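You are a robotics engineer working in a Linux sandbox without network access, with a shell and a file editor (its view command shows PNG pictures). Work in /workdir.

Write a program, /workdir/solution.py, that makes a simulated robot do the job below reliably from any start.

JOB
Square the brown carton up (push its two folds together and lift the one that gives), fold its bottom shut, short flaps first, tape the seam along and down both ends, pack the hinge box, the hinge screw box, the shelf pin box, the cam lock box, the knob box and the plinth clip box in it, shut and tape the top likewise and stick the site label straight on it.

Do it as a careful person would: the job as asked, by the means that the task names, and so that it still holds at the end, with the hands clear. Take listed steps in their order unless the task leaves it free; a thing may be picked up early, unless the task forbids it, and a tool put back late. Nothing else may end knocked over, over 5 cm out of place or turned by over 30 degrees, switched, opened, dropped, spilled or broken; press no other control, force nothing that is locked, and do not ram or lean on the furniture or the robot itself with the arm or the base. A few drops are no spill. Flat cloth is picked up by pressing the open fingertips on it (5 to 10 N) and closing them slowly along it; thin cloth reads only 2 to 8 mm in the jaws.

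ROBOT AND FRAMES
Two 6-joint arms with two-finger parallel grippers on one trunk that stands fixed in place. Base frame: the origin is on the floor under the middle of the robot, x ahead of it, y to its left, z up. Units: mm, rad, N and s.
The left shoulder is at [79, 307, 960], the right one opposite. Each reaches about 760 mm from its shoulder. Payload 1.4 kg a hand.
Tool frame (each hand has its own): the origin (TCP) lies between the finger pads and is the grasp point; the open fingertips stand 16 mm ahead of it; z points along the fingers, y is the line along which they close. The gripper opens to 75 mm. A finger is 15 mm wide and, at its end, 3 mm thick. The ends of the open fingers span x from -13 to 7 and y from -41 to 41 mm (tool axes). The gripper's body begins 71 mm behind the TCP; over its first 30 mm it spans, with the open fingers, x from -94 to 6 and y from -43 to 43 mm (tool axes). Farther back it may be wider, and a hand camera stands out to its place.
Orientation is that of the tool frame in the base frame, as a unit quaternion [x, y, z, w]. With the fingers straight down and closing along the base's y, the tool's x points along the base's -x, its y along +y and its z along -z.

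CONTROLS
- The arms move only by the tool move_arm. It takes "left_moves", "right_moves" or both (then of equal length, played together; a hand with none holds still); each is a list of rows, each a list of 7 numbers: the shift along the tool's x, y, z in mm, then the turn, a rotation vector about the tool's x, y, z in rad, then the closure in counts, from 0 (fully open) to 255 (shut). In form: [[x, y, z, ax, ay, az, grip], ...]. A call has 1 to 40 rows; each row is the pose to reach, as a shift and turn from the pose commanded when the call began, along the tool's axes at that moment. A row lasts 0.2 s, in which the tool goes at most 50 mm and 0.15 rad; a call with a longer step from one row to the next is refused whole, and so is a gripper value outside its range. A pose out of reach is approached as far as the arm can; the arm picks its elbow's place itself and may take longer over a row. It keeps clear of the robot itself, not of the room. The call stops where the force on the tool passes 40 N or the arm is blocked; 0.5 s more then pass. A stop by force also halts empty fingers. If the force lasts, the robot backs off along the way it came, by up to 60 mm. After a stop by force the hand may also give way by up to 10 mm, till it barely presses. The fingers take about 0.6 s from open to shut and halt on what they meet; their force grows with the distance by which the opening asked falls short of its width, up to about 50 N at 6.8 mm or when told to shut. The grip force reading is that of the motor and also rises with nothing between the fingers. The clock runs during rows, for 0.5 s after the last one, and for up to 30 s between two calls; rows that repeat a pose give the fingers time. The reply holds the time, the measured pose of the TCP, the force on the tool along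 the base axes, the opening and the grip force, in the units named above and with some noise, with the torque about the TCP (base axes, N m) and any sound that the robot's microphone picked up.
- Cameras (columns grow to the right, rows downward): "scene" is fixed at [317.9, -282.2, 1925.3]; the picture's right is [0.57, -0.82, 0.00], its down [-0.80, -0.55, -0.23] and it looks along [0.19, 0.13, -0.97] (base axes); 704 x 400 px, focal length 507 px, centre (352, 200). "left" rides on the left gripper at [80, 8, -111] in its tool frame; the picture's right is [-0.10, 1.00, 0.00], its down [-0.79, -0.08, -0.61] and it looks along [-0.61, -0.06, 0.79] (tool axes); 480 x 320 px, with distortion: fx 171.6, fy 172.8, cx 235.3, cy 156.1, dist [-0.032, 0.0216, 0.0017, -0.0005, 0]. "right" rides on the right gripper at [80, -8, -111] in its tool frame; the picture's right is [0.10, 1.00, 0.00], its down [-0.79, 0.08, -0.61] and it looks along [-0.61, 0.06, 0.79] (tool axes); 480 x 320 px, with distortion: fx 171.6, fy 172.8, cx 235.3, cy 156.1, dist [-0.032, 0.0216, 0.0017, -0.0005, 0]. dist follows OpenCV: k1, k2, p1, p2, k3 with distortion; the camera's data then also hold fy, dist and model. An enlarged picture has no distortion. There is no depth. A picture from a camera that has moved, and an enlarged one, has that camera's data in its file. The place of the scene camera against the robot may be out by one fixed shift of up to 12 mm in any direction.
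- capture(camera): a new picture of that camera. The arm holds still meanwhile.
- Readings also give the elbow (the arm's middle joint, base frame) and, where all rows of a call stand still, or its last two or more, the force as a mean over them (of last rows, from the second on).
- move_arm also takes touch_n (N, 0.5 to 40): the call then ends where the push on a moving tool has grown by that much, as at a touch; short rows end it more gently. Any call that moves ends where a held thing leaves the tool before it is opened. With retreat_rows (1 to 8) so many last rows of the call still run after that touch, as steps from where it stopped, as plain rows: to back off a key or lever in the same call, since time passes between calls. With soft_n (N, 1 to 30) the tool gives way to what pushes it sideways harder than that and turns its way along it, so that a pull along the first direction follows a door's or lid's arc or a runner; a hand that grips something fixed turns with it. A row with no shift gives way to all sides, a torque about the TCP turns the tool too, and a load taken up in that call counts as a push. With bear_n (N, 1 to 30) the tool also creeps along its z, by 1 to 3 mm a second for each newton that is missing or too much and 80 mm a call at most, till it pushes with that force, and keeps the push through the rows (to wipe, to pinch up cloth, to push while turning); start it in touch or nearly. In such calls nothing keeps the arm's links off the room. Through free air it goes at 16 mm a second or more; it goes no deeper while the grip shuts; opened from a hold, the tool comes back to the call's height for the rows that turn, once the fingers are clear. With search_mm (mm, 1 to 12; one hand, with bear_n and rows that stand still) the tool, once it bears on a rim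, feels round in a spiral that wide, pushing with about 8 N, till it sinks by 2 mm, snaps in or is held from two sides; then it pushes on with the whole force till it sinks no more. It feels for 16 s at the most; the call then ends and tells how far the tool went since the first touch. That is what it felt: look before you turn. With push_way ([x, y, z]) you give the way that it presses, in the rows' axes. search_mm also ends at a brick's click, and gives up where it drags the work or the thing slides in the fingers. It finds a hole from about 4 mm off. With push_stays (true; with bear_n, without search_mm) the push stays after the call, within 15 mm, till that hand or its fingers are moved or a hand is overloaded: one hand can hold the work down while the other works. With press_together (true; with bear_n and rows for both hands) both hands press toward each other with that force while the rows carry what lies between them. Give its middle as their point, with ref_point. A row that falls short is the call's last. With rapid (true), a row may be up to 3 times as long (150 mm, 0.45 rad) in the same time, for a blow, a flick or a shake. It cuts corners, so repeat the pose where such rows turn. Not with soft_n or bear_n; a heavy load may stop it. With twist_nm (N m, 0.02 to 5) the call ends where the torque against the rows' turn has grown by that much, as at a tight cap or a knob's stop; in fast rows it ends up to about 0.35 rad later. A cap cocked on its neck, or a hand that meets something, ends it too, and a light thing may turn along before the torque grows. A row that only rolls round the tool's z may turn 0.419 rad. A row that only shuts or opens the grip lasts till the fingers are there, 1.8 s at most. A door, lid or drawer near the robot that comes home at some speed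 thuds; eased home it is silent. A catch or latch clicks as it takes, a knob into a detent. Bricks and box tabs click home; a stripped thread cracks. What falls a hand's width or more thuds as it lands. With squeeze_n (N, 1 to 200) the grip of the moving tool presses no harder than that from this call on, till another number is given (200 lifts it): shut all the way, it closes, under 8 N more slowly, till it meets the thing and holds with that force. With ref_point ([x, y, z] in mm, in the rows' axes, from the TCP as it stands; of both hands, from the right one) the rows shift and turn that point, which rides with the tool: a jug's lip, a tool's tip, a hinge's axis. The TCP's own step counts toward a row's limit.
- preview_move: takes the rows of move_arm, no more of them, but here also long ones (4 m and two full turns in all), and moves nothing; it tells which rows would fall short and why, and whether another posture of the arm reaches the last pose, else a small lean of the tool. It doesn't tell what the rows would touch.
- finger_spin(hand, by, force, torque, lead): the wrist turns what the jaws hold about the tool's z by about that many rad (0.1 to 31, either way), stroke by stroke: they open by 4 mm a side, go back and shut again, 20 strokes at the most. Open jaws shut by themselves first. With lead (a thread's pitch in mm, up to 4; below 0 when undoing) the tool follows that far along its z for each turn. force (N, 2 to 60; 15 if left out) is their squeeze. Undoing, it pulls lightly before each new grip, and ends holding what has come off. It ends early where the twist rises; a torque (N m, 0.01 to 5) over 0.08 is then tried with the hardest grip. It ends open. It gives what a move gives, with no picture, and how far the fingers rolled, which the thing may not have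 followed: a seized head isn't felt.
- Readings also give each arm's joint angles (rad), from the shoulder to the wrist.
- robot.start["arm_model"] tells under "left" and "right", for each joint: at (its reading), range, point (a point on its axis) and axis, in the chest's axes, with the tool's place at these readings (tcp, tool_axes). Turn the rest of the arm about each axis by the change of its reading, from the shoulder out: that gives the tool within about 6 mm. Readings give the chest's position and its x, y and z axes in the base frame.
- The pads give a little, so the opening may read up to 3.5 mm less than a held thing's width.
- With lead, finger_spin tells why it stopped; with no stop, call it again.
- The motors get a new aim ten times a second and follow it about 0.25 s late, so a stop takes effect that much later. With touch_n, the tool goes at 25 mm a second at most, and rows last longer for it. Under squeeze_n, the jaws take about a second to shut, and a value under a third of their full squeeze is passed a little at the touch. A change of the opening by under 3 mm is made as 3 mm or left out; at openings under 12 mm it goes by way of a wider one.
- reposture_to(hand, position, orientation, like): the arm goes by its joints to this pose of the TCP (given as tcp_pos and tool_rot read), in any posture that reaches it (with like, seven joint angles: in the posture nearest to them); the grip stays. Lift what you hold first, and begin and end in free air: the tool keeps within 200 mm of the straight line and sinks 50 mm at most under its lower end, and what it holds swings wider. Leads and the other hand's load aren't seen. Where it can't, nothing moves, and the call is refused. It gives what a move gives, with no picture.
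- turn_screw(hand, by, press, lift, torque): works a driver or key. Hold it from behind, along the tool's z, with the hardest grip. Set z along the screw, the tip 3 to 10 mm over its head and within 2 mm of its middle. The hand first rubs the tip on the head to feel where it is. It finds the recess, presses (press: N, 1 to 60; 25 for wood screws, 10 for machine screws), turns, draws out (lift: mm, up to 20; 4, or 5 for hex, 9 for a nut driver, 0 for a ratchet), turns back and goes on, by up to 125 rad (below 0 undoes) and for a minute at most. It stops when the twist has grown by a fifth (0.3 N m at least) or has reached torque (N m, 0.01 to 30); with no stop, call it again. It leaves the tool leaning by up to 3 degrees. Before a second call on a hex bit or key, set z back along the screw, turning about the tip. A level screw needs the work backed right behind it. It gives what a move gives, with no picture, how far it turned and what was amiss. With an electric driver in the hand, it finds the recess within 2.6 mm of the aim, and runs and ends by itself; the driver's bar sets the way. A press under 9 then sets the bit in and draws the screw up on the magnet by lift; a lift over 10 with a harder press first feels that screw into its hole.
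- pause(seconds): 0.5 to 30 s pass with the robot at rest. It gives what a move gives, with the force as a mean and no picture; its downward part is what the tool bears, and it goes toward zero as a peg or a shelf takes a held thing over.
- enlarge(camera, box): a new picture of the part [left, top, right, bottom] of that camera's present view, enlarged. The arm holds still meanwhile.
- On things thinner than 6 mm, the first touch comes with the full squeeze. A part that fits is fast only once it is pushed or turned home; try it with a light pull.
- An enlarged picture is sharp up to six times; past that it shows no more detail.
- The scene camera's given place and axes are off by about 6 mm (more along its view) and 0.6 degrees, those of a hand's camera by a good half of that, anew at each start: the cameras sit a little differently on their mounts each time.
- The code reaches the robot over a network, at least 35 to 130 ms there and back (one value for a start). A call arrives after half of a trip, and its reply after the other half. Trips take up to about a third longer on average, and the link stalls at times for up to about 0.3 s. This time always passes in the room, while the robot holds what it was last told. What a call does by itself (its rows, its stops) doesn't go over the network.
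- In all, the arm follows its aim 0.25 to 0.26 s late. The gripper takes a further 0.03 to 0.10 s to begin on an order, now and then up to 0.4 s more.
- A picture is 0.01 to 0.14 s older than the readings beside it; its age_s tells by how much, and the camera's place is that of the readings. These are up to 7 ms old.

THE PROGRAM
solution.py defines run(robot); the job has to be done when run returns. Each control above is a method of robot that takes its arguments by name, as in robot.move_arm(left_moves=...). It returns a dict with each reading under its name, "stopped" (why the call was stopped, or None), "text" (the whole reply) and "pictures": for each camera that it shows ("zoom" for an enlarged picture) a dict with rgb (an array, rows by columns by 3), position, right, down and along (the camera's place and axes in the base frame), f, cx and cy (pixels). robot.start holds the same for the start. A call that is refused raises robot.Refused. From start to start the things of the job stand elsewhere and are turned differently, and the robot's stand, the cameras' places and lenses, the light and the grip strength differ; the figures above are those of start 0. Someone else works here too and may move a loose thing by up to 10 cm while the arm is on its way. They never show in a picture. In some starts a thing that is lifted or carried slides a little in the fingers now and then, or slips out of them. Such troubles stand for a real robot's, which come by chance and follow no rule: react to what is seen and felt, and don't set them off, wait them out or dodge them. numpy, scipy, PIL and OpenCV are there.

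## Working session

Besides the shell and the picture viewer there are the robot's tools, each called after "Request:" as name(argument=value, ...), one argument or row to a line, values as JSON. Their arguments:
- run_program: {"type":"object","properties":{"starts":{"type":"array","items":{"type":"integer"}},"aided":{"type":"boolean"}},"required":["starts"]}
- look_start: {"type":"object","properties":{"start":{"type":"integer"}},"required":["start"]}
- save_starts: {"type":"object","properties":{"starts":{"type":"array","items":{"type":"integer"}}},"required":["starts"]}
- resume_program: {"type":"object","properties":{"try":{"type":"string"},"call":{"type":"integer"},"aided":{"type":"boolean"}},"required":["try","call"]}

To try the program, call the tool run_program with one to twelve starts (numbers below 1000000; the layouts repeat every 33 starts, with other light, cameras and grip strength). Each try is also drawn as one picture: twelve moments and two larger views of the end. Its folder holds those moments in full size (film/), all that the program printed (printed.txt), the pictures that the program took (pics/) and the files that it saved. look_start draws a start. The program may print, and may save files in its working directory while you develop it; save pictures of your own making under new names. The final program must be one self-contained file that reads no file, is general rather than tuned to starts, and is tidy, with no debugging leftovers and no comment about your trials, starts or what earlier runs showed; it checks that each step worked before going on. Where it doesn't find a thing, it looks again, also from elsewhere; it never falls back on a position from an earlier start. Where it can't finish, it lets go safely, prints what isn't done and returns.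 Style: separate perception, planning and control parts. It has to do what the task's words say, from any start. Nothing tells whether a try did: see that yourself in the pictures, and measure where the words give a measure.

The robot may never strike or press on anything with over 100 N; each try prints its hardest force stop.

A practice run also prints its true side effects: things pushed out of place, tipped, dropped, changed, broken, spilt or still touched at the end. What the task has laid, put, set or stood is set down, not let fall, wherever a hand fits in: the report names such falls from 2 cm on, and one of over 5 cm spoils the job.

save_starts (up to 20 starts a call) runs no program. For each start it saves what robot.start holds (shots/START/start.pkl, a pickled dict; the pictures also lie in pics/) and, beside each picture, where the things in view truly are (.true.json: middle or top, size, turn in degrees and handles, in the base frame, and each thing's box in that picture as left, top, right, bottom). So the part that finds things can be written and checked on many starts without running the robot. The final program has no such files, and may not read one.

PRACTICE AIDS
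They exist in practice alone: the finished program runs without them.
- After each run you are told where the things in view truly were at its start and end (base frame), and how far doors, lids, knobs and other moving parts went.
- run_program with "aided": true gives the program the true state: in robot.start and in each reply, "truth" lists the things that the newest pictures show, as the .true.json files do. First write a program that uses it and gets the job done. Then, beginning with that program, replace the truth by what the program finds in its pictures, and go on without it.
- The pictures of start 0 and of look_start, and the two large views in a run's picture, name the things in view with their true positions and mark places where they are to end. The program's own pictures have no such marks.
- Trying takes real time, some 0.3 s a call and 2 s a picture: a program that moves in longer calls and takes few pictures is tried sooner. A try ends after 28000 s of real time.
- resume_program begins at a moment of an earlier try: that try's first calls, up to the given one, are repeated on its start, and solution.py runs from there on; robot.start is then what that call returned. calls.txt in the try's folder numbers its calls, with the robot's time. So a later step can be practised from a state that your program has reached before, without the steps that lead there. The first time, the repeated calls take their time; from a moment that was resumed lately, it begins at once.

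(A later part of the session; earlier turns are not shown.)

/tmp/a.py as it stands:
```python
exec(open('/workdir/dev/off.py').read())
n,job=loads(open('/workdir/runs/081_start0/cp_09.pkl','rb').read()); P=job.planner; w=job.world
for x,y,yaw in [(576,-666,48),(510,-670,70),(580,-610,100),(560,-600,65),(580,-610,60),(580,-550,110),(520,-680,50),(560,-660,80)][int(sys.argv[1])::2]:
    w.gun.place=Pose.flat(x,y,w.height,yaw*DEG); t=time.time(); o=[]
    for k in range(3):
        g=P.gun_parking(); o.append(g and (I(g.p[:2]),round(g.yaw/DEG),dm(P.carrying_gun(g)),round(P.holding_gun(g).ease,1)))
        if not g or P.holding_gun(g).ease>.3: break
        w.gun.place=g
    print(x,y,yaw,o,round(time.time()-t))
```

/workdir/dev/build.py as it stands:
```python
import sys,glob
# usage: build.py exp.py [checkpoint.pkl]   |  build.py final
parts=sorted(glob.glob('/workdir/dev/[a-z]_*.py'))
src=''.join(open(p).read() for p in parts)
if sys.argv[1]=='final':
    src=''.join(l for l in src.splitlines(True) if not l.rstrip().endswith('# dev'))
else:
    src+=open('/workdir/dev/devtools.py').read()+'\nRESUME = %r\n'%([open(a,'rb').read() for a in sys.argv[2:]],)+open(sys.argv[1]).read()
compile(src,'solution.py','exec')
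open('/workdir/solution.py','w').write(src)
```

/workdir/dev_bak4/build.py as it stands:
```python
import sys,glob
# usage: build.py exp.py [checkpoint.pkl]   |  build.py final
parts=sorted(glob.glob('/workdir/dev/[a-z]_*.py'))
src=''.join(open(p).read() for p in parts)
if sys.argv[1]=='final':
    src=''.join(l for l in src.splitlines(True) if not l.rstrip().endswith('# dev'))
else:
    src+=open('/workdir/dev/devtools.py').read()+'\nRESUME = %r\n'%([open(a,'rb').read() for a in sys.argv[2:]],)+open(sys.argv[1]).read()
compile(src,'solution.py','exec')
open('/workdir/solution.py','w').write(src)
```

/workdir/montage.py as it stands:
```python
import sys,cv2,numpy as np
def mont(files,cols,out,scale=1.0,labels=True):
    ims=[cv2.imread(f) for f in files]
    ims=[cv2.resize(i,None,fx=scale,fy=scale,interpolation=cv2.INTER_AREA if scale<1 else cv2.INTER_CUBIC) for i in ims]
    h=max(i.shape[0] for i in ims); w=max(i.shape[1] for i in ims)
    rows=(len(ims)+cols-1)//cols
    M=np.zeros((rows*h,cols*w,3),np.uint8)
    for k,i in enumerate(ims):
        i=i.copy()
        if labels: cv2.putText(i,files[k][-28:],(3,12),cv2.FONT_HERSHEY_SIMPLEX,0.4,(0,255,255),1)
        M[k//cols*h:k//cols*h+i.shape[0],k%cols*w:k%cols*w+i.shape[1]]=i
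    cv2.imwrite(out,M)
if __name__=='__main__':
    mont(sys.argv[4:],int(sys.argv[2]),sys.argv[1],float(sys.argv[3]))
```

View /workdir/runs/089_start21/film.png

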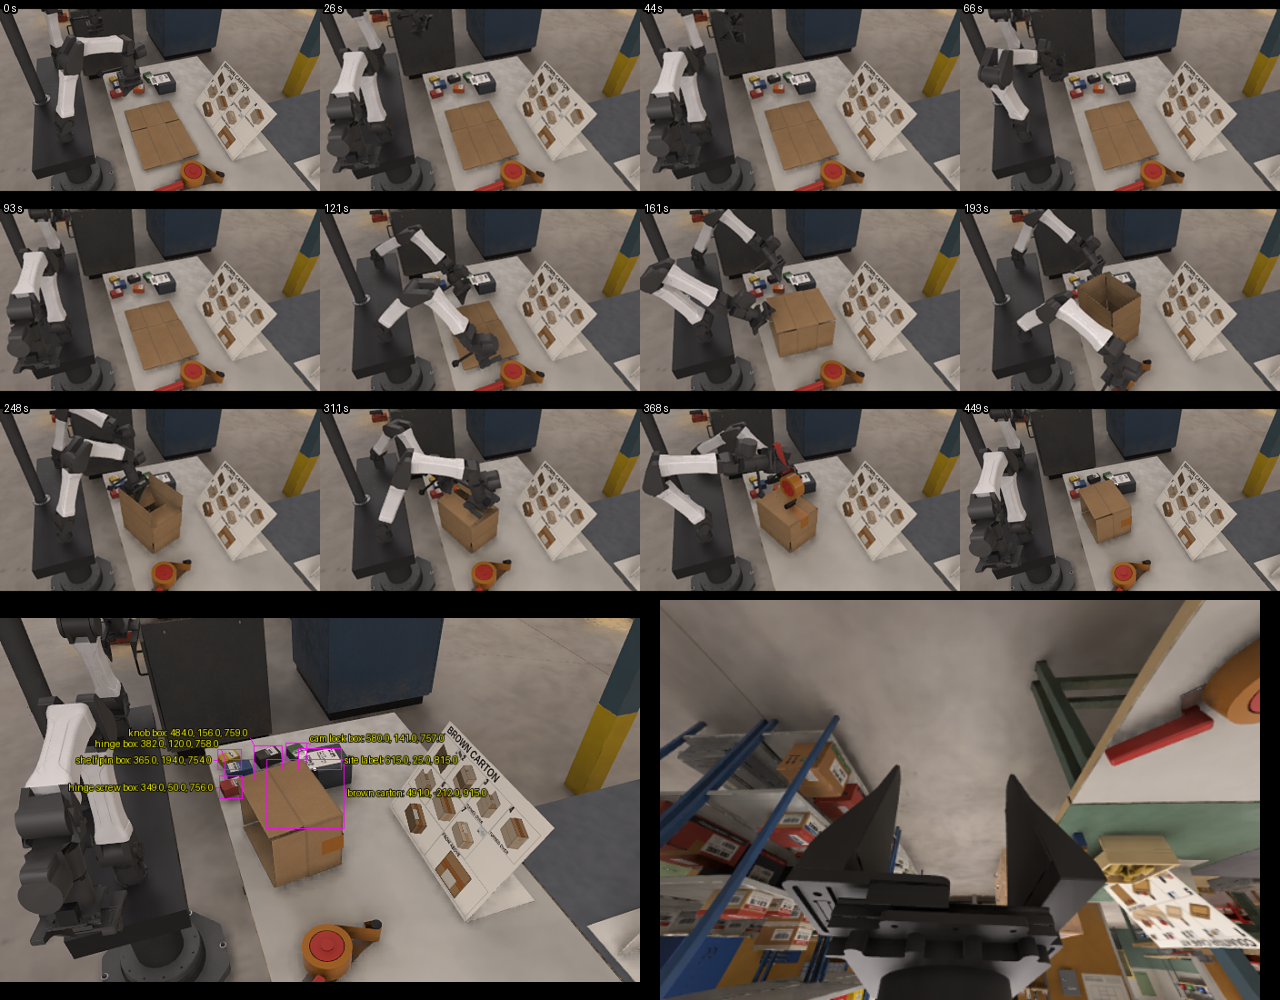

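View /workdir/runs/089_start22/film.png

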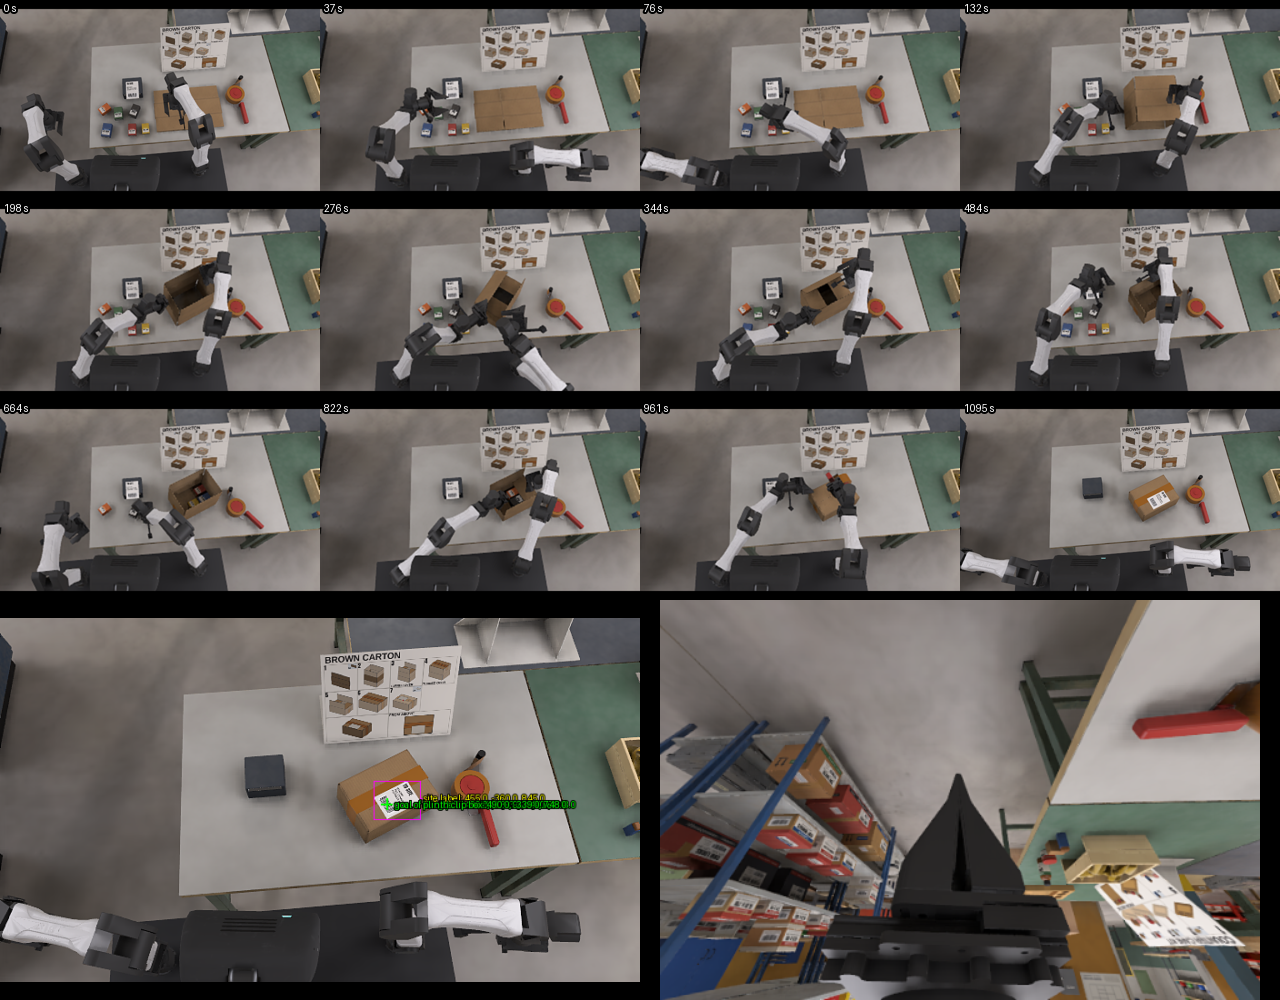

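```bash
cd /workdir; ls runs/089_start20/film | tail -4; python3 montage.py /tmp/m.png 2 1.0 runs/089_start20/film/$(ls runs/089_start20/film | grep -i scene | tail -1) runs/089_start23/film/$(ls runs/089_start23/film | grep -i scene | tail -1); cd dev; python3 build.py exp/a.py
```

```text
08_618s.png
09_806s.png
10_895s.png
11_1030s.pngTraceback (most recent call last):
  File "/workdir/montage.py", line 14, in <module>
    mont(sys.argv[4:],int(sys.argv[2]),sys.argv[1],float(sys.argv[3]))
    ~~~~^^^^^^^^^^^^^^^^^^^^^^^^^^^^^^^^^^^^^^^^^^^^^^^^^^^^^^^^^^^^^^
  File "/workdir/montage.py", line 4, in mont
    ims=[cv2.resize(i,None,fx=scale,fy=scale,interpolation=cv2.INTER_AREA if scale<1 else cv2.INTER_CUBIC) for i in ims]
         ~~~~~~~~~~^^^^^^^^^^^^^^^^^^^^^^^^^^^^^^^^^^^^^^^^^^^^^^^^^^^^^^^^^^^^^^^^^^^^^^^^^^^^^^^^^^^^^^^
cv2.error: OpenCV(4.12.0) /io/opencv/modules/imgproc/src/resize.cpp:4208: error: (-215:Assertion failed) !ssize.empty() in function 'resize'
```

Request:
run_program(
  starts=[21,22],
  aided=true,
)

```text
start 21: the program ran to its end; ended at 1047 s after 661 calls; force stops 0; side effects: none; picture: runs/090_start21/film.png
truly, at the start (base frame, mm): brown carton middle [495.0, -220.0, 742.0], turned -90.0 degrees; hinge box middle [382.0, 120.0, 758.0], turned -88.0 degrees; brown carton inside top [450.0, -220.0, 828.0], turned -90.0 degrees; hinge screw box middle [349.0, 50.0, 756.0], turned 98.0 degrees; shelf pin box middle [365.0, 194.0, 754.0], turned 104.0 degrees; cam lock box middle [580.0, 141.0, 757.0], turned 11.0 degrees; knob box middle [484.0, 156.0, 759.0], turned 102.0 degrees; plinth clip box middle [487.0, 46.0, 757.0], turned 69.0 degrees; site label middle [615.0, 25.0, 815.0], turned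 -90.0 degrees; brown carton left bottom flap middle [405.0, -185.0, 749.0], turned to 0.0 degrees (shut 90.0, open 0.0); brown carton front bottom flap middle [401.0, -220.0, 742.0], turned to 0.0 degrees (shut 90.0, open 0.0); brown carton left wall middle [495.0, -185.0, 749.0], turned to 2.0 degrees (shut 90.0, open 0.0); brown carton back bottom flap middle [401.0, -390.0, 752.0], turned to 0.0 degrees (shut 90.0, open 0.0); brown carton left top flap middle [585.0, -185.0, 749.0], turned to 0.0 degrees (shut 90.0, open 0.0); brown carton front top flap middle [589.0, -220.0, 742.0], turned to 0.0 degrees (shut 90.0, open 0.0); brown carton back wall middle [495.0, -390.0, 752.0], turned to 178.0 degrees (shut 90.0, open 0.0)
truly, at the end (base frame, mm): brown carton middle [550.0, -266.0, 792.0], turned -65.0 degrees; hinge box middle [471.0, -376.0, 765.0], turned -156.0 degrees; hinge screw box middle [536.0, -359.0, 763.0], turned 25.0 degrees; shelf pin box middle [442.0, -310.0, 759.0], turned 27.0 degrees; cam lock box middle [496.0, -289.0, 762.0], turned 28.0 degrees; knob box middle [448.0, -320.0, 799.0], turned 25.0 degrees; plinth clip box middle [503.0, -308.0, 797.0], turned 28.0 degrees; site label middle [435.0, -320.0, 845.0], turned -155.0 degrees
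truly, parts that move: brown carton left bottom flap turns from 90 (shut) to 0 (open) degrees: 0 at the start, 0 to 163.9 on the way, 89.7 at the end; brown carton front bottom flap turns from 90 (shut) to 0 (open) degrees: 0 at the start, -2 to 90.3 on the way, 90 at the end; brown carton left wall turns from 90 (shut) to 0 (open) degrees: 2 at the start, 2 to 135 on the way, 89.6 at the end; brown carton back bottom flap turns from 90 (shut) to 0 (open) degrees: 0 at the start, -2.2 to 90.3 on the way, 90 at the end; brown carton left top flap turns from 90 (shut) to 0 (open) degrees: 0 at the start, -1.5 to 163 on the way, 89.9 at the end; brown carton front top flap turns from 90 (shut) to 0 (open) degrees: 0 at the start, -1.9 to 90.3 on the way, 90.2 at the end; brown carton back wall turns from 90 (shut) to 0 (open) degrees: 178 at the start, 45 to 178 on the way, 90.4 at the end; brown carton right bottom flap turns from 90 (shut) to 0 (open) degrees: -0 at the start, -0 to 167 on the way, 89.7 at the end
Trying again, since the carton is not where it was.
Trying again, since the fingers did not close on the shelf pin box as they should.
The carton is packed, taped and labelled.

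start 22: the program ran to its end; ended at 965 s after 626 calls; force stops 0; side effects: none; picture: runs/090_start22/film.png
truly, at the start (base frame, mm): brown carton middle [445.0, -220.0, 742.0], turned -90.0 degrees; hinge box middle [341.0, 190.0, 758.0], turned -101.0 degrees; brown carton inside top [400.0, -220.0, 828.0], turned -90.0 degrees; hinge screw box middle [332.0, 41.0, 756.0], turned -92.0 degrees; shelf pin box middle [332.0, -38.0, 754.0], turned -89.0 degrees; cam lock box middle [442.0, 120.0, 757.0], turned -88.0 degrees; knob box middle [447.0, 22.0, 759.0], turned -115.0 degrees; plinth clip box middle [476.0, 203.0, 757.0], turned -145.0 degrees; site label middle [565.0, 25.0, 815.0], turned -90.0 degrees; brown carton left bottom flap middle [355.0, -185.0, 749.0], turned to 0.0 degrees (shut 90.0, open 0.0); brown carton front bottom flap middle [351.0, -220.0, 742.0], turned to 0.0 degrees (shut 90.0, open 0.0); brown carton left wall middle [445.0, -185.0, 749.0], turned to 2.0 degrees (shut 90.0, open 0.0); brown carton back bottom flap middle [351.0, -390.0, 752.0], turned to 0.0 degrees (shut 90.0, open 0.0); brown carton left top flap middle [535.0, -185.0, 749.0], turned to 0.0 degrees (shut 90.0, open 0.0); brown carton back wall middle [445.0, -390.0, 752.0], turned to 178.0 degrees (shut 90.0, open 0.0); brown carton front top flap middle [539.0, -220.0, 742.0], turned to 0.0 degrees (shut 90.0, open 0.0)
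truly, at the end (base frame, mm): brown carton middle [562.0, -303.0, 792.0], turned -66.0 degrees; hinge box middle [484.0, -415.0, 765.0], turned -155.0 degrees; brown carton inside top [483.0, -339.0, 748.0], turned -66.0 degrees; hinge screw box middle [545.0, -394.0, 763.0], turned -156.0 degrees; shelf pin box middle [457.0, -344.0, 759.0], turned -152.0 degrees; cam lock box middle [510.0, -324.0, 762.0], turned -154.0 degrees; knob box middle [459.0, -356.0, 799.0], turned 25.0 degrees; site label middle [450.0, -358.0, 845.0], turned -156.0 degrees; brown carton back wall middle [403.0, -374.0, 792.0], turned to 89.8 degrees (shut 90.0, open 0.0)
truly, parts that move: brown carton left bottom flap turns from 90 (shut) to 0 (open) degrees: 0 at the start, 0 to 148.1 on the way, 89.7 at the end; brown carton front bottom flap turns from 90 (shut) to 0 (open) degrees: 0 at the start, -1.8 to 90.3 on the way, 90 at the end; brown carton left wall turns from 90 (shut) to 0 (open) degrees: 2 at the start, 2 to 135 on the way, 90.2 at the end; brown carton back bottom flap turns from 90 (shut) to 0 (open) degrees: 0 at the start, -4.4 to 90.3 on the way, 90 at the end; brown carton left top flap turns from 90 (shut) to 0 (open) degrees: 0 at the start, -1.4 to 159 on the way, 89.9 at the end; brown carton back wall turns from 90 (shut) to 0 (open) degrees: 178 at the start, 45 to 178 on the way, 89.8 at the end; brown carton front top flap turns from 90 (shut) to 0 (open) degrees: 0 at the start, -1.5 to 90.3 on the way, 90.2 at the end; brown carton back top flap turns from 90 (shut) to 0 (open) degrees: 0 at the start, -0.3 to 90.3 on the way, 90.2 at the end
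The carton is packed, taped and labelled.
```

```bash
cd /workdir; ls runs/089_start21; ls runs/089_start21/pics | wc -l; ls runs/089_start21/pics | tail -8; tail -22 runs/089_start21/calls.txt | cut -c1-220; wc -l dev/[a-z]_*.py
```

```text
calls.txt
film
film.png
pics
printed.txt
solution.py
186
289_zoom.json
289_zoom.png
290_zoom.json
290_zoom.png
295_zoom.json
295_zoom.png
296_zoom.json
296_zoom.png
241 414.6 s move_arm
242 416.4 s move_arm
243 416.6 s enlarge
244 416.7 s enlarge
245 416.9 s enlarge
246 417.2 s enlarge
247 420.8 s move_arm
248 423.4 s move_arm
249 426.7 s move_arm
250 428.7 s move_arm
251 428.8 s enlarge
252 429.3 s enlarge
253 431.2 s move_arm
254 433.1 s move_arm
255 434.9 s move_arm
256 435.1 s enlarge
257 435.5 s enlarge
258 437.6 s move_arm
259 439.4 s move_arm
260 440.8 s move_arm
261 445.1 s move_arm
262 448.9 s move_arm
   136 dev/a_geometry.py
   143 dev/b_arm.py
   158 dev/c_space.py
   222 dev/d_vision.py
   462 dev/e_things.py
    94 dev/f_calibration.py
   615 dev/g_moves.py
   314 dev/h_planner.py
   190 dev/m_rig.py
   195 dev/n_lookout.py
   600 dev/p_skills.py
    87 dev/z_job.py
  3216 total
```

```bash
cd /workdir/dev; cat c_space.py m_rig.py
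```

```text
# ======================================================================================
# Planning: room for the arms, and ways through it
# ======================================================================================

class Block:
    """An obstacle in the shape of a box."""

    def __init__(self, frame, low, high):
        self.pose, self.half = frame.stepped(np.add(low, high) / 2), np.subtract(high, low) / 2


FINGER_BALLS = np.array([(4, 13, 3), (-4, 13, 3), (3, -3, 4), (-22, -3, 4), (0, -22, 7), (-38, -22, 7),
                         (-4, -46, 12), (-35, -48, 14), (-60, -48, 13), (-84, -52, 11)], float)
HAND_BALLS = np.array([(-44, 0, -90, 32), (-44, 0, -125, 32), (-12, 24, -74, 19), (-12, -24, -74, 19),
                       (-77, 24, -74, 19), (-77, -24, -74, 19), (-80, 0, -88, 16),
                       (10, 0, -112, 12), (45, 0, -112, 12), (80, 0, -112, 21)], float)


def hand_balls(gap):
    """Balls (x, y, z, radius) that cover a hand, in its tool frame; the fingertips come first."""
    x, z, radius = np.repeat(FINGER_BALLS, 2, axis=0).T
    y = (gap / 2 + radius) * np.tile([1, -1], len(FINGER_BALLS))
    return np.vstack([np.column_stack([x, y, z, radius]), HAND_BALLS])


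def placed(pose, balls):
    return np.column_stack([pose @ balls[:, :3], balls[:, 3]])


LINK_BALLS = ((1, np.array([(0, 0, 180, 44), (0, 0, 264, 50)])),
              (2, np.array([(40, 20, 58, 42), (40, -20, 58, 42), (95, 0, 52, 52), (145, 0, 55, 46), (195, 0, 58, 42),
                            (245, 0, 60, 45)])),
              (3, np.array([(74, 0, 0, 40), (74, 0, 65, 42)])))


def arm_balls(arm, q, hand):
    """Balls that cover an arm and what its hand is made of or holds, in the base frame."""
    frames, tool = arm.chain(q)
    return np.vstack([placed(tool, hand)] + [placed(frames[joint], balls) for joint, balls in LINK_BALLS])


def arm_parts(arm, q, tool, gap):
    """Groups of balls whose hulls hide what lies behind an arm; the fingers and the palm come first."""
    frames, hand = arm.chain(q)[0], placed(tool, hand_balls(gap))
    upper, fore, wrist = (placed(frames[joint], balls) for joint, balls in LINK_BALLS)
    return [hand[0:20:2], hand[1:20:2], hand[12:27], hand[27:], np.vstack([hand[20:22], wrist[:1]]),
            np.vstack([wrist, fore[-1:]]), np.vstack([fore, upper[-1:]]), np.vstack([upper, (*arm.base, 55)])]


def balls_at(points, radius):
    return np.column_stack([points, np.full(len(points), radius)])


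class Obstacles:
    """Blocks and balls to keep clear of."""

    def __init__(self, blocks, balls=None):
        self.axes = np.array([block.pose.R for block in blocks])
        self.shifts = np.array([[block.pose.p @ block.pose.R] for block in blocks])
        self.halves, self.balls = np.array([[block.half] for block in blocks]), balls

    def gaps(self, balls):
        """The distance of each ball from the nearest obstacle."""
        beyond = np.abs(balls[:, :3] @ self.axes - self.shifts) - self.halves
        gaps = (np.linalg.norm(np.maximum(beyond, 0), axis=-1) + np.minimum(beyond.max(-1), 0)).min(0)
        if self.balls is not None:
            gaps = np.minimum(gaps, (spatial.distance.cdist(balls[:, :3], self.balls[:, :3]) - self.balls[:, 3]).min(1))
        return gaps - balls[:, 3]


def plan_way(arm, start, goal, hand, obstacles, margin):
    """Tool poses along a free way by the joints; near its ends it may be as tight as they are."""
    ends = [arm.joints(start), arm.joints(goal)]
    if ends[0] is None or ends[1] is None:
        return None
    end_balls = [arm_balls(arm, q, hand) for q in ends]
    end_gaps = [obstacles.gaps(balls) for balls in end_balls]

    def steps(a, b):
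        return np.linspace(a, b, 2 + int(np.abs((b - a) * vec(1, 1, 0.9, 0.6, 0.5, 0.4)).max() / 0.04))[1:]

    def free(q):
        balls = arm_balls(arm, q, hand)
        near_ends = [gaps.min() - 2 + 0.1 * np.abs(balls - near).max() for gaps, near in zip(end_gaps, end_balls)]
        return obstacles.gaps(balls).min() >= min(margin, *near_ends)

    def open_between(a, b):
        line = steps(a, b)
        return all(free(line[k]) for k in sorted(range(len(line)), key=lambda k: k % 4))

    def candidates():
        for rise in (60, 130, 220):
            for pose in (start, goal):
                yield pose.moved(EZ * rise)
                yield pose.stepped((0, 0, -0.6 * rise)).moved(EZ * 0.5 * rise)
        chance = np.random.default_rng(0)
        for _ in range(500):
            pose = start.toward(goal, np.clip(chance.uniform(-0.3, 1.3), 0, 1))
            spread = chance.uniform(0.2, 1)
            shift = (chance.normal(0, 110, 3) + EZ * chance.uniform(0, 300)) * spread
            yield Pose(pose.p + shift, spun(chance.normal(0, 0.5 * spread, 3)) @ pose.R)

    def search():
        if open_between(*ends):
            return ends
        trees = [[[ends[0]]], [[ends[1]]]]
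        for pose in candidates():
            if arm.room(pose) < 0.03 or not free(arm.joints(pose)):
                continue
            q, joined = arm.joints(pose), []
            for tree in trees:
                nearest = sorted(tree[1:], key=lambda branch: np.abs(branch[-1] - q).max())[:3]
                branch = next((b for b in tree[:1] + nearest if open_between(b[-1], q)), None)
                if branch is not None:
                    tree.append(branch + [q])
                    joined.append(branch)
            if len(joined) == 2:
                return joined[0] + [q] + joined[1][::-1]
        return None

    corners = search()
    if corners is None:
        return None
    return [arm.chain(q)[1] for a, b in zip(corners, corners[1:]) for q in steps(a, b)]


def wanted_gaps(balls):
    return np.clip(0.6 * balls[:, 3], 6, 25)


def ease(arm, steps, obstacles, load=Load()):
    """How comfortable these steps are: 1 with good room at the joints and round the arm, 0 with none."""
    score = 1.0
    for step in steps:
        score = min(score, arm.room(step.pose) / (12 * DEG))
        if score < 0:
            return score - 1
    for step in steps:
        balls = arm_balls(arm, arm.joints(step.pose), np.vstack([hand_balls(step.opening), load.balls]))
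        room = (obstacles.gaps(balls) / wanted_gaps(balls)).min()
        score = min(score, room, arm.room(arm.aim(step, load)) / (6 * DEG))
        if score < -1:
            return -1.0
    return score


def choose(options, ease_of, cost):
    """The option that is easiest, less its cost; and its ease."""
    best, best_value, best_ease = None, -math.inf, -math.inf
    for option in sorted(options, key=cost):
        if 1 - cost(option) <= best_value:
            break
        found = ease_of(option)
        if found - cost(option) > best_value:
            best, best_value, best_ease = option, found - cost(option), found
    return best, best_ease


# ======================================================================================
# Control: the robot's calls in terms of real poses in the base frame
# ======================================================================================

class Hand:
    """What one hand was told and what it reads."""

    def __init__(self, side):
        self.side, self.arm = side, Arm(side)
        self.read = self.told = self.aim = self.gap = None
        self.opening, self.in_step = OPEN, False
        self.set_free()

    def set_free(self):
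        self.thing, self.grasp, self.load, self.busy = None, None, Load(), False

    def take(self, thing, grasp):
        self.thing, self.grasp, self.load, self.busy = thing, grasp, thing.load(grasp.grasp().inv()), True

    def lose_aim(self, read):
        self.told, self.aim, self.in_step = read, self.arm.real(read), False

    def holds(self, thing):
        return abs(self.gap - thing.width) < 9

    def place_of_load(self, height):
        """The place at this height straight under what the hand carries."""
        pose = self.at @ self.grasp.grasp().inv()
        return Pose.flat(*pose.p[:2], height, pose.yaw)

    @property
    def at(self):
        return self.arm.real(self.read)

    def push(self, part=TIP):
        """The force that a part of the hand exerts, judged by how far the soft arm is held off its aim."""
        return self.arm.push(self.read, self.told, part, self.load)

    def shape(self):
        """Balls that cover the hand and its load, in the tool frame."""
        return np.vstack([hand_balls(self.gap), self.load.balls])

    def balls(self):
        return arm_balls(self.arm, self.arm.joints(self.read) + self.arm.offsets, self.shape())


class Rig:
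    """Turns paths of the hands into the robot's calls."""

    ROW_TIME = 0.2

    def __init__(self, robot):
        self.robot, self.heard = robot, []
        self.hands = {side: Hand(side) for side in SIDES}
        self.left, self.right = self.hands.values()
        self.note(robot.start)
        for hand in self.hands.values():
            hand.told = hand.aim = hand.read

    def note(self, reply):
        for side, hand in self.hands.items():
            hand.read = Pose(reply[side + "_tcp_pos"], Rotation.from_quat(reply[side + "_tool_rot"]).as_matrix())
            hand.gap = reply[side + "_finger_gap"]
        for sounds in re.findall("heard: (.*)", reply["text"]):
            self.heard += sounds.split(", ")
        return reply

    def move(self, speed=200.0, spin=0.6, settle=0, left=None, right=None, **options):
        """Go through waypoints, each a step, a pose or an opening."""
        paths = {hand: self._waypoints(hand, path)
                 for hand, path in ((self.left, left), (self.right, right)) if path is not None}
        rows = self._rows(paths, speed, spin)
        for hand in rows:
            rows[hand] += rows[hand][-1:] * settle
            allowed = min(-0.03, hand.arm.room(hand.aim) - 0.01)
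            if any(hand.arm.room(pose) < max(allowed, -0.5) for pose, _ in rows[hand]):
                raise Trouble(f"the {hand.side} hand cannot reach that far")
        while any(rows.values()):
            count = min(self._rows_in_one_call(hand, rows[hand]) for hand in rows)
            done = self._play({hand: rows[hand][:count] for hand in rows}, options)
            rows = {hand: rows[hand][done:] for hand in rows}

    @staticmethod
    def _waypoints(hand, path):
        points = [(hand.aim, hand.opening)]
        for goal in path if isinstance(path, list) else [path]:
            aim, opening = points[-1]
            if isinstance(goal, (Pose, Step)):
                step = Step(goal) if isinstance(goal, Pose) else goal
                aim, goal = hand.arm.aim(step, hand.load), step.opening
            points.append((aim, opening if goal is None else goal))
        return points

    def _rows(self, paths, speed, spin):
        """Cut the hands' paths into rows of equal time, keeping the hands in step."""
        count = max(map(len, paths.values()))
        paths = {hand: path + path[-1:] * (count - len(path)) for hand, path in paths.items()}
        times = [0.0]
        for k in range(1, count):
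            gaps = np.array([path[k - 1][0].gap(path[k][0]) for path in paths.values()])
            needed = (gaps / (speed, spin)).max() / self.ROW_TIME
            times.append(times[-1] + (needed if needed > 1e-6 else 1.0))
        rows = {hand: [] for hand in paths}
        for place in np.interp(np.linspace(0, times[-1], math.ceil(times[-1]) + 1)[1:], times, range(count)):
            k = max(1, math.ceil(place - 1e-9))
            for hand, path in paths.items():
                rows[hand].append((path[k - 1][0].toward(path[k][0], place - k + 1), path[k][1]))
        return rows

    @staticmethod
    def _rows_in_one_call(hand, rows):
        for count, (pose, _) in enumerate(rows[:40]):
            if hand.aim.gap(pose)[1] > 2.0:
                return count
        return min(40, len(rows))

    def _play(self, rows, options):
        """One call; returns the number of rows that it did."""
        told = {hand: [hand.arm.reading(pose) for pose, _ in steps] for hand, steps in rows.items()}
        moves = {}
        for hand, steps in rows.items():
            shifts = [hand.told.inv() @ pose for pose in told[hand]]
            moves[hand.side + "_moves"] = [[*shift.p.tolist(), *rotvec(shift.R).tolist(), self._closure(opening)]
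                                           for shift, (_, opening) in zip(shifts, steps)]
        resting = {hand: hand.read for hand in self.hands.values() if hand not in rows}
        try:
            reply = self.note(self.robot.move_arm(**moves, **options))
        except self.robot.Refused as refusal:
            raise Trouble(f"a move was refused: {refusal}") from refusal
        news = " ".join(line for line in reply["text"].split("\n") if re.search("^stopped in|out of reach", line))
        last_row = re.search(r"row (\d+)", news)
        done = min(int(last_row[1]) if last_row else math.inf, *map(len, rows.values()))
        for hand, steps in rows.items():
            (hand.aim, hand.opening), hand.told = steps[done - 1], told[hand][done - 1]
        if reply["stopped"] or news:
            named = [self.hands[side] for side in re.findall("(left|right) hand", news)] or rows
            for hand in rows if reply["stopped"] else named:
                hand.lose_aim(hand.read)
            if reply["stopped"]:
                self._press_on(resting)
            if "left the tool" not in news or any(hand.load.weight for hand in named):
                raise Trouble(news or reply["stopped"])
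        return done

    def _press_on(self, resting):
        """A stop also makes the robot aim a resting hand at where it stood; one that was pressing has to go on."""
        for hand, read in resting.items():
            aim = hand.aim
            hand.lose_aim(read)
            if hand.busy and not hand.thing:
                self.move(100, **{hand.side: aim})

    @staticmethod
    def _closure(opening):
        return round(255 * (1 - min(max(opening / OPEN, 0), 1)))

    def travel(self, hand, step, blocks, speed=220.0):
        """Go through free air to a step, round the blocks and the other arm."""
        opening = hand.opening if step.opening is None else step.opening
        shape = hand.shape() if opening == hand.opening else np.vstack([hand.shape(), hand_balls(opening)])
        obstacles = Obstacles(blocks, self.hands[other(hand.side)].balls())
        way = plan_way(hand.arm, hand.at, step.pose, shape, obstacles, 25.0)
        if way is None:
            raise Trouble(f"there is no free way for the {hand.side} hand")
        self.move(speed, **{hand.side: [Step(pose, opening) for pose in way]})
        self.get_in_step(hand)

    def stop_pushing(self, hands):
        if hands:
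            with contextlib.suppress(Trouble):
                self.move(**{hand.side: hand.at for hand in hands})

    def let_go(self, hand):
        """Open the fingers if they hold something, and back off along them."""
        hand.set_free()
        opening = min(hand.gap + 20, OPEN) if hand.gap > hand.opening + 0.3 else hand.opening
        ways = [hand.at.stepped(-EZ * back).moved(EZ * up) for back, up in ((55, 15), (55, 0), (25, 0), (0, 25))]
        with contextlib.suppress(Trouble):
            way = next((way for way in ways if hand.arm.room(way) > 0.02), hand.at)
            self.move(100, **{hand.side: [opening, opening, way]})

    def get_in_step(self, hand):
        """After a stop the robot's own aim is only roughly known; a move by the joints sets it anew."""
        if not hand.in_step:
            with contextlib.suppress(self.robot.Refused):
                self.note(self.robot.reposture_to(hand=hand.side, position=hand.told.p.tolist(),
                                                  orientation=Rotation.from_matrix(hand.told.R).as_quat().tolist()))
                hand.in_step = True
```

```bash
cd /workdir/dev; sed -n 1,300p p_skills.py
```

```text
# ======================================================================================
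# Control: the steps of the job
# ======================================================================================

class Skill:
    """What all steps of the job have in common."""

    def __init__(self, job):
        self.job, self.rig, self.world, self.eyes, self.planner = job, job.rig, job.world, job.eyes, job.planner
        self.carton, self.gun, self.left, self.right = job.world.carton, job.world.gun, job.rig.left, job.rig.right

    def approach(self, thing, *manoeuvres, among_boxes=False):
        """Go to where the manoeuvres begin, look at the thing once more and shift them to match."""
        before, middle = thing.place, thing.corners().mean(0)
        log('plan', *map(dm, manoeuvres))  # dev
        if min(manoeuvre.ease for manoeuvre in manoeuvres) < 0:
            raise Trouble(f"the hands have no room to work on the {thing.name}")
        self.line_up(manoeuvres, middle)
        stood = [hand.aim for hand in self.rig.hands.values()]
        self.eyes.find(thing)
        shift, angle = before.gap(thing.place)
        if shift > 12 or angle > 6 * DEG:
            raise Trouble(f"the {thing.name} is not where it was")
        if among_boxes and self.eyes.boxes_moved():
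            raise Trouble("a box is not where it was")
        if stood != [hand.aim for hand in self.rig.hands.values()]:
            self.line_up(manoeuvres, middle)
        return [each.varied(frame=thing.place @ before.inv() @ each.frame) for each in manoeuvres]

    def line_up(self, manoeuvres, point):
        """Take the hands to where the manoeuvres begin; an idle hand gives way and watches a point."""
        first, second = (self.rig.hands[side] for side in (manoeuvres[0].side, other(manoeuvres[0].side)))
        if not second.busy:
            self.eyes.give_way(second, point, manoeuvres[0].balls(first.arm))
        for manoeuvre in manoeuvres:
            self.rig.travel(self.rig.hands[manoeuvre.side], manoeuvre.outline()[0], self.world.blocks())

    def together(self, plans, speed, steps_of):
        self.rig.move(speed, settle=2, **{plan.side: steps_of(plan) for plan in plans})

    def look_at_carton(self, spread_doubt=1.0, flap_doubt=3.0, **expected):
        """Locate the carton, whose spread and flaps may differ by so many degrees from what is expected."""
        vars(self.carton).update(expected, doubt=np.append(spread_doubt, np.broadcast_to(flap_doubt, 4)) * DEG)
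        self.eyes.find(self.carton)
        self.carton.doubt = np.minimum(self.carton.doubt, 3 * DEG)
        carton_truth()  # dev

    def pinch(self, hand, step, squeeze, way_back):
        """Shut the fingers on a flap."""
        self.rig.move(20, settle=4, squeeze_n=squeeze, **{hand.side: step})
        if not 1.5 < hand.gap < 7:
            self.rig.move(100, **{hand.side: [40.0, 40.0, *way_back]})
            raise Trouble("the fingers missed the flap")

    def pick(self, thing, grasp, up):
        """Take hold of a thing and lift it; returns the grasp as it was made."""
        return self.lift(thing, self.seize(thing, grasp), up)

    def seize(self, thing, grasp):
        grasp, = self.approach(thing, grasp)
        hand = self.rig.hands[grasp.side]
        self.rig.move(100, settle=1, **{hand.side: grasp.at(0, grasp.opening)})
        self.rig.move(15, settle=4, squeeze_n=thing.SQUEEZE, **{hand.side: grasp.at(0, SHUT)})
        if not hand.holds(thing):
            self.rig.move(**{hand.side: [grasp.opening] * 3 + grasp.outline()[:1]})
            raise Trouble(f"the fingers did not close on the {thing.name} as they should")
        thing.taken_from, thing.loose = thing.home, False
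        hand.take(thing, grasp)
        return grasp

    def lift(self, thing, grasp, up):
        hand = self.rig.hands[grasp.side]
        self.rig.move(70, **{hand.side: grasp.at(up, SHUT)})
        st('lifted', [hand.side])  # dev
        if not hand.holds(thing):
            raise Trouble(f"the {thing.name} slipped out of the fingers")
        return grasp

    def put(self, thing, grasp):
        """From above the grasp's frame: set the thing down there, rise and see that it lies there."""
        hand = self.rig.hands[grasp.side]
        self.rig.move(70, settle=2, **{hand.side: grasp.at(-1, SHUT)})
        hand.set_free()
        thing.loose, thing.place = True, grasp.frame
        self.rig.move(**{hand.side: [grasp.at(0, SHUT), *[grasp.opening] * 3, grasp.outline()[0]]})
        self.eyes.find(thing)

    def bring(self, thing, grasp):
        self.rig.travel(self.rig.hands[grasp.side], grasp.at(grasp.rise, SHUT), self.world.blocks())
        self.put(thing, grasp)

    def recover(self, hands):
        """After a trouble: stop pushing, back off, and put what is still held back where it was taken."""
        for hand in hands:
            if hand.thing and not hand.holds(hand.thing):
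                hand.thing.loose, hand.thing.place = True, hand.place_of_load(self.world.height)
                hand.set_free()
        self.rig.stop_pushing(hands)
        for hand in hands:
            if not hand.thing:
                self.rig.let_go(hand)
        for hand in hands * 2:
            if hand.thing:
                with contextlib.suppress(Trouble):
                    self.bring(hand.thing, hand.grasp)

    def give_up(self):
        """Let go of everything; what can't be put back is lowered till it rests on something."""
        self.recover([self.left, self.right])
        for hand in self.left, self.right:
            if hand.thing:
                with contextlib.suppress(Trouble):
                    drop = hand.at.p[2] - self.world.height - 25
                    self.rig.move(25, touch_n=12, **{hand.side: hand.at.moved(-EZ * drop)})
                self.rig.let_go(hand)


class Squarer(Skill):
    """Opens the flat carton into a square tube."""

    def __init__(self, job):
        super().__init__(job)
        self.height, self.push, self.good_enough = 8.5, 18.0, Planner.GOOD

    def square(self):
        while self.carton.spread < Carton.STILL_FLAT and self.make_room():
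            pass
        anchor, fork, _ = self.planner.squaring()
        fork, anchor = self.approach(self.carton, fork, anchor, among_boxes=True)
        self.rig.move(80, left=anchor.landing(), right=fork.entry())
        if self.carton.spread < Carton.STILL_FLAT:
            self.pop(anchor, fork)
        self.overbend(anchor, fork)
        self.look_at_carton(15)
        if self.carton.spread < 82 * DEG:
            raise Trouble("the carton springs back")

    def look_again(self):
        """After a trouble the carton may stand open by any angle."""
        self.carton.doubt = vec(10, 1, 1, 1, 1) * DEG
        self.carton.other_states = [self.carton.opened(spread * DEG, 0) for spread in (2, 20, 40, 65, 90)]
        self.eyes.find(self.carton)
        self.carton.doubt = np.minimum(self.carton.doubt, 2 * DEG)

    def make_room(self):
        """Move the gun and the flat carton if the hands need it; True if the carton should be judged again."""
        gun_place, carton_place = self.planner.making_room(self.good_enough)
        if gun_place:
            self.job.taper.lay_gun(gun_place)
        if carton_place:
            self.slide(carton_place)
        self.good_enough /= 3
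        return carton_place and self.good_enough > 0.04

    def slide(self, goal):
        plans = self.approach(self.carton, *self.planner.sliding(goal))
        self.together(plans, 60, lambda plan: [plan.at(0, 0), plan.at(0, 0, 6)])
        self.together(plans, 60, lambda plan: [plan.at(0, 0, 6, 1.7), plan.at(1, 0, 6, 2.3)])
        self.together(plans, 60, lambda plan: [plan.at(1, 0, 6), plan.at(1, 0), plan.at(1, 50)])
        self.look_at_carton(1, 0.5, place=goal)

    def bend(self, anchor, fork, spreads, **state):
        pushes = [max(0.0, fork.force(spread)[0] - 1.5) for spread in spreads]
        self.rig.move(80, settle=2, left=[anchor.at(0, 0, push, 8, **state) for push in pushes],
                      right=[fork.on(spread, shifted=state.get("shifted", 0), down=1) for spread in spreads])

    def pop(self, anchor, fork):
        """Push the two folds together and lift the right one; what is felt sets the next attempt."""
        _, y, z = self.meet_fold(fork)
        self.rig.move(60, left=anchor.at(0, 0, 7, 9), right=fork.at(y, z, 9))
        flat = self.span()
        log('   flat', flat, fork.frame.inv() @ self.right.at @ Fork.PAD_END, fork.frame.inv() @ self.left.at @ TIP_CORNER)  # dev
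        if flat > 385:
            self.rig.move(60, settle=5, left=[anchor.at(0, 0, push - 1, 10) for push in (9, self.push)],
                          right=[fork.at(y, z + 24, push, 0.5 - push / 18) for push in (9, self.push)])
        if self.span() < 380:
            self.height -= 1.5
            raise Trouble("a finger slipped over the fold")
        self.bend(anchor, fork, (20, 28, 36, 45))
        log('   span', flat - self.span())  # dev
        if not 7 < flat - self.span() < 32:
            self.height, self.push = self.height + 0.9, min(self.push + 4, 26)
            raise Trouble("the carton did not open")
        vars(self.carton).update(vars(self.carton.opened(40 * DEG, 0)))

    def span(self):
        return np.linalg.norm(self.right.at @ Fork.PAD_END - self.left.at @ TIP_CORNER)

    def meet_fold(self, fork):
        """Feel for the table, then bring the fingertip against the end of the fold; returns where it is."""
        def tip_after(*points):
            self.rig.move(40, settle=2, right=[fork.at(*point) for point in points])
            return fork.frame.inv() @ self.right.at @ Fork.PAD_END

        wanted = tip_after((-306, 8), (-306, -3, 0, -3))[2] + self.height
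        aimed = 2 * wanted - tip_after((-306, wanted), (-297, wanted))[2]
        return tip_after((-280, aimed))

    def overbend(self, anchor, fork):
        """Bend the walls well past square, since they spring back."""
        spread = max(75.0, self.carton.spread / DEG)
        self.bend(anchor, fork, np.linspace(self.carton.spread / DEG, spread, 5))
        fork = fork.seated(self.right.at, spread)
        vars(self.carton).update(vars(self.carton.opened(88 * DEG, fork.shift)))
        self.rig.move(40, 0.2, left=anchor.shifting(),
                      right=[fork.on(spread, 0.8, share, down=1) for share in (0, 0, 0.8, 1, 1)])
        self.bend(anchor, fork, (90, 100, 108), shifted=1, clear=1)
        fork = fork.seated(self.right.at, 108)
        self.rig.move(150, left=[anchor.at(0, 0, 0, 5, 1, 1), *anchor.leaving()], right=fork.on(108, 0.4, 1, down=6))
        self.rig.move(80, settle=30, right=[fork.on(each, 0.4, 1, down=5) for each in (115, 123, 131, 139)])
        easing = (135, 0), (120, 0), (105, 2), (90, 8), (85, 50)
        self.rig.move(80, right=[fork.on(each, 0, 1, off) for each, off in easing])


class Turner(Skill):
    """Stands the carton up and lays it down."""

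    def stand_up(self):
        if not self.carton.lying:
            return
        plan, = self.approach(self.carton, self.planner.standing_up(self.carton), among_boxes=True)
        self.carton.other_states = [self.carton.supposed(lying=False, place=plan.frame.stepped(plan.landing))]
        self.rig.move(100, right=plan.entry() + plan.hooking())
        self.pinch(self.right, plan.pinch(), 25, plan.hooking()[::-1] + plan.entry()[::-1])
        self.expect(self.carton.supposed(lying=False, place=plan.goal.stepped(plan.landing)))
        self.rig.move(120, settle=3, right=plan.carrying())
        self.rig.move(35, settle=2, right=plan.tipping())
        self.rig.move(80, right=plan.leaving())
        self.look_at_carton(8, 10)
        if self.carton.lying:
            raise Trouble("the carton did not stand up")

    def lay_down(self):
        if self.carton.lying:
            return
        plans = self.approach(self.carton, *self.planner.laying_down(), among_boxes=True)
        self.together(plans, 40, lambda plan: [plan.at(0, 0, off=12), plan.at(0, 0, off=-2), plan.at(0, 0, push=6)])
        self.expect(self.carton.laid_down(plans[0].goal))
        self.together(plans, 100, lambda plan: plan.lifting(6))
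        st('hang'); peek()  # dev
        self.together(plans, 80, lambda plan: plan.lowering(6))
        self.together(plans, 80, lambda plan: [plan.at(1, 90), plan.at(1, 90, off=40)])
        self.look_at_carton(2, 5)
        if not self.carton.lying:
            raise Trouble("the carton did not lie down")

    def expect(self, state):
        """The carton should get into this state, but it may stay as it is."""
        vars(self.carton).update(vars(state), other_states=(self.carton.supposed(),))

    def straighten(self):
        """Draw the standing carton back to its work place if it has strayed from there."""
        drag = self.planner.dragging()
        if drag and drag.ease > 0.2:
            drag, = self.approach(self.carton, drag)
            hand, goal = self.rig.hands[drag.side], drag.at(1, 0, SHUT).pose
            self.rig.move(100, **{hand.side: drag.at(0, 0, 45)})
            self.pinch(hand, drag.at(0, 0, SHUT), 35, drag.outline()[:1])
            self.rig.move(40, 0.2, settle=2, **{hand.side: goal})
            self.rig.move(40, 0.2, settle=2, **{hand.side: goal @ hand.at.inv() @ goal})
            self.carton.place = drag.goal @ drag.frame.inv() @ self.carton.place
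            self.rig.move(120, **{hand.side: [goal, 45.0, 45.0, drag.outline()[-1]]})
            self.look_at_carton(3, 5)


class Folder(Skill):
    """Folds the flaps of the end that faces up, the short ones first."""

    def look_again(self):
        """After a trouble, long flaps that nothing holds have sprung up, and any flap may be partly bent."""
        if self.carton.taped:
            return self.look_at_carton()
        doubt = vec(6, 20, 20, 15, 15) * DEG
        sprung = np.minimum(self.carton.flaps, vec(90, 90, 51, 51) * DEG)
        vars(self.carton).update(doubt=doubt, other_states=(self.carton.supposed(flaps=sprung, doubt=doubt),))
        self.eyes.find(self.carton)
        self.carton.doubt = np.minimum(doubt, 3 * DEG)

    def plan(self, kind, flap, **given):
        return self.planner.suit(kind(self.carton.crease(flap), **given), self.carton)

    def bend_short_flaps(self):
        right, left = self.approach(self.carton, self.plan(RightFlap, Carton.RIGHT), self.plan(LeftFlap, Carton.LEFT))
        straddle = self.plan(Straddle, Carton.RIGHT, inward=1)
        log('plan', dm(straddle))  # dev
        self.rig.move(100, left=left.backing(), right=right.entry())
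        self.pinch(self.right, right.on(0, 0, SHUT), 25, right.entry()[:1])
        self.rig.move(60, 0.4, right=right.bending())
        self.rig.move(60, settle=3, right=right.pushing())
        st('right flap'); peek()  # dev
        self.rig.move(80, right=[*right.leaving(), *straddle.entry(), straddle.bracing()])
        st('braced'); peek()  # dev
        self.rig.move(100, left=left.rising())
        rows = left.folding()
        self.rig.move(60, settle=3, left=[left.at(*row) for row in rows],
                      right=[straddle.bracing(row[2]) for row in rows])
        st('left flap'); peek()  # dev
        self.rig.move(100, left=left.leaving(), right=straddle.bracing())
```

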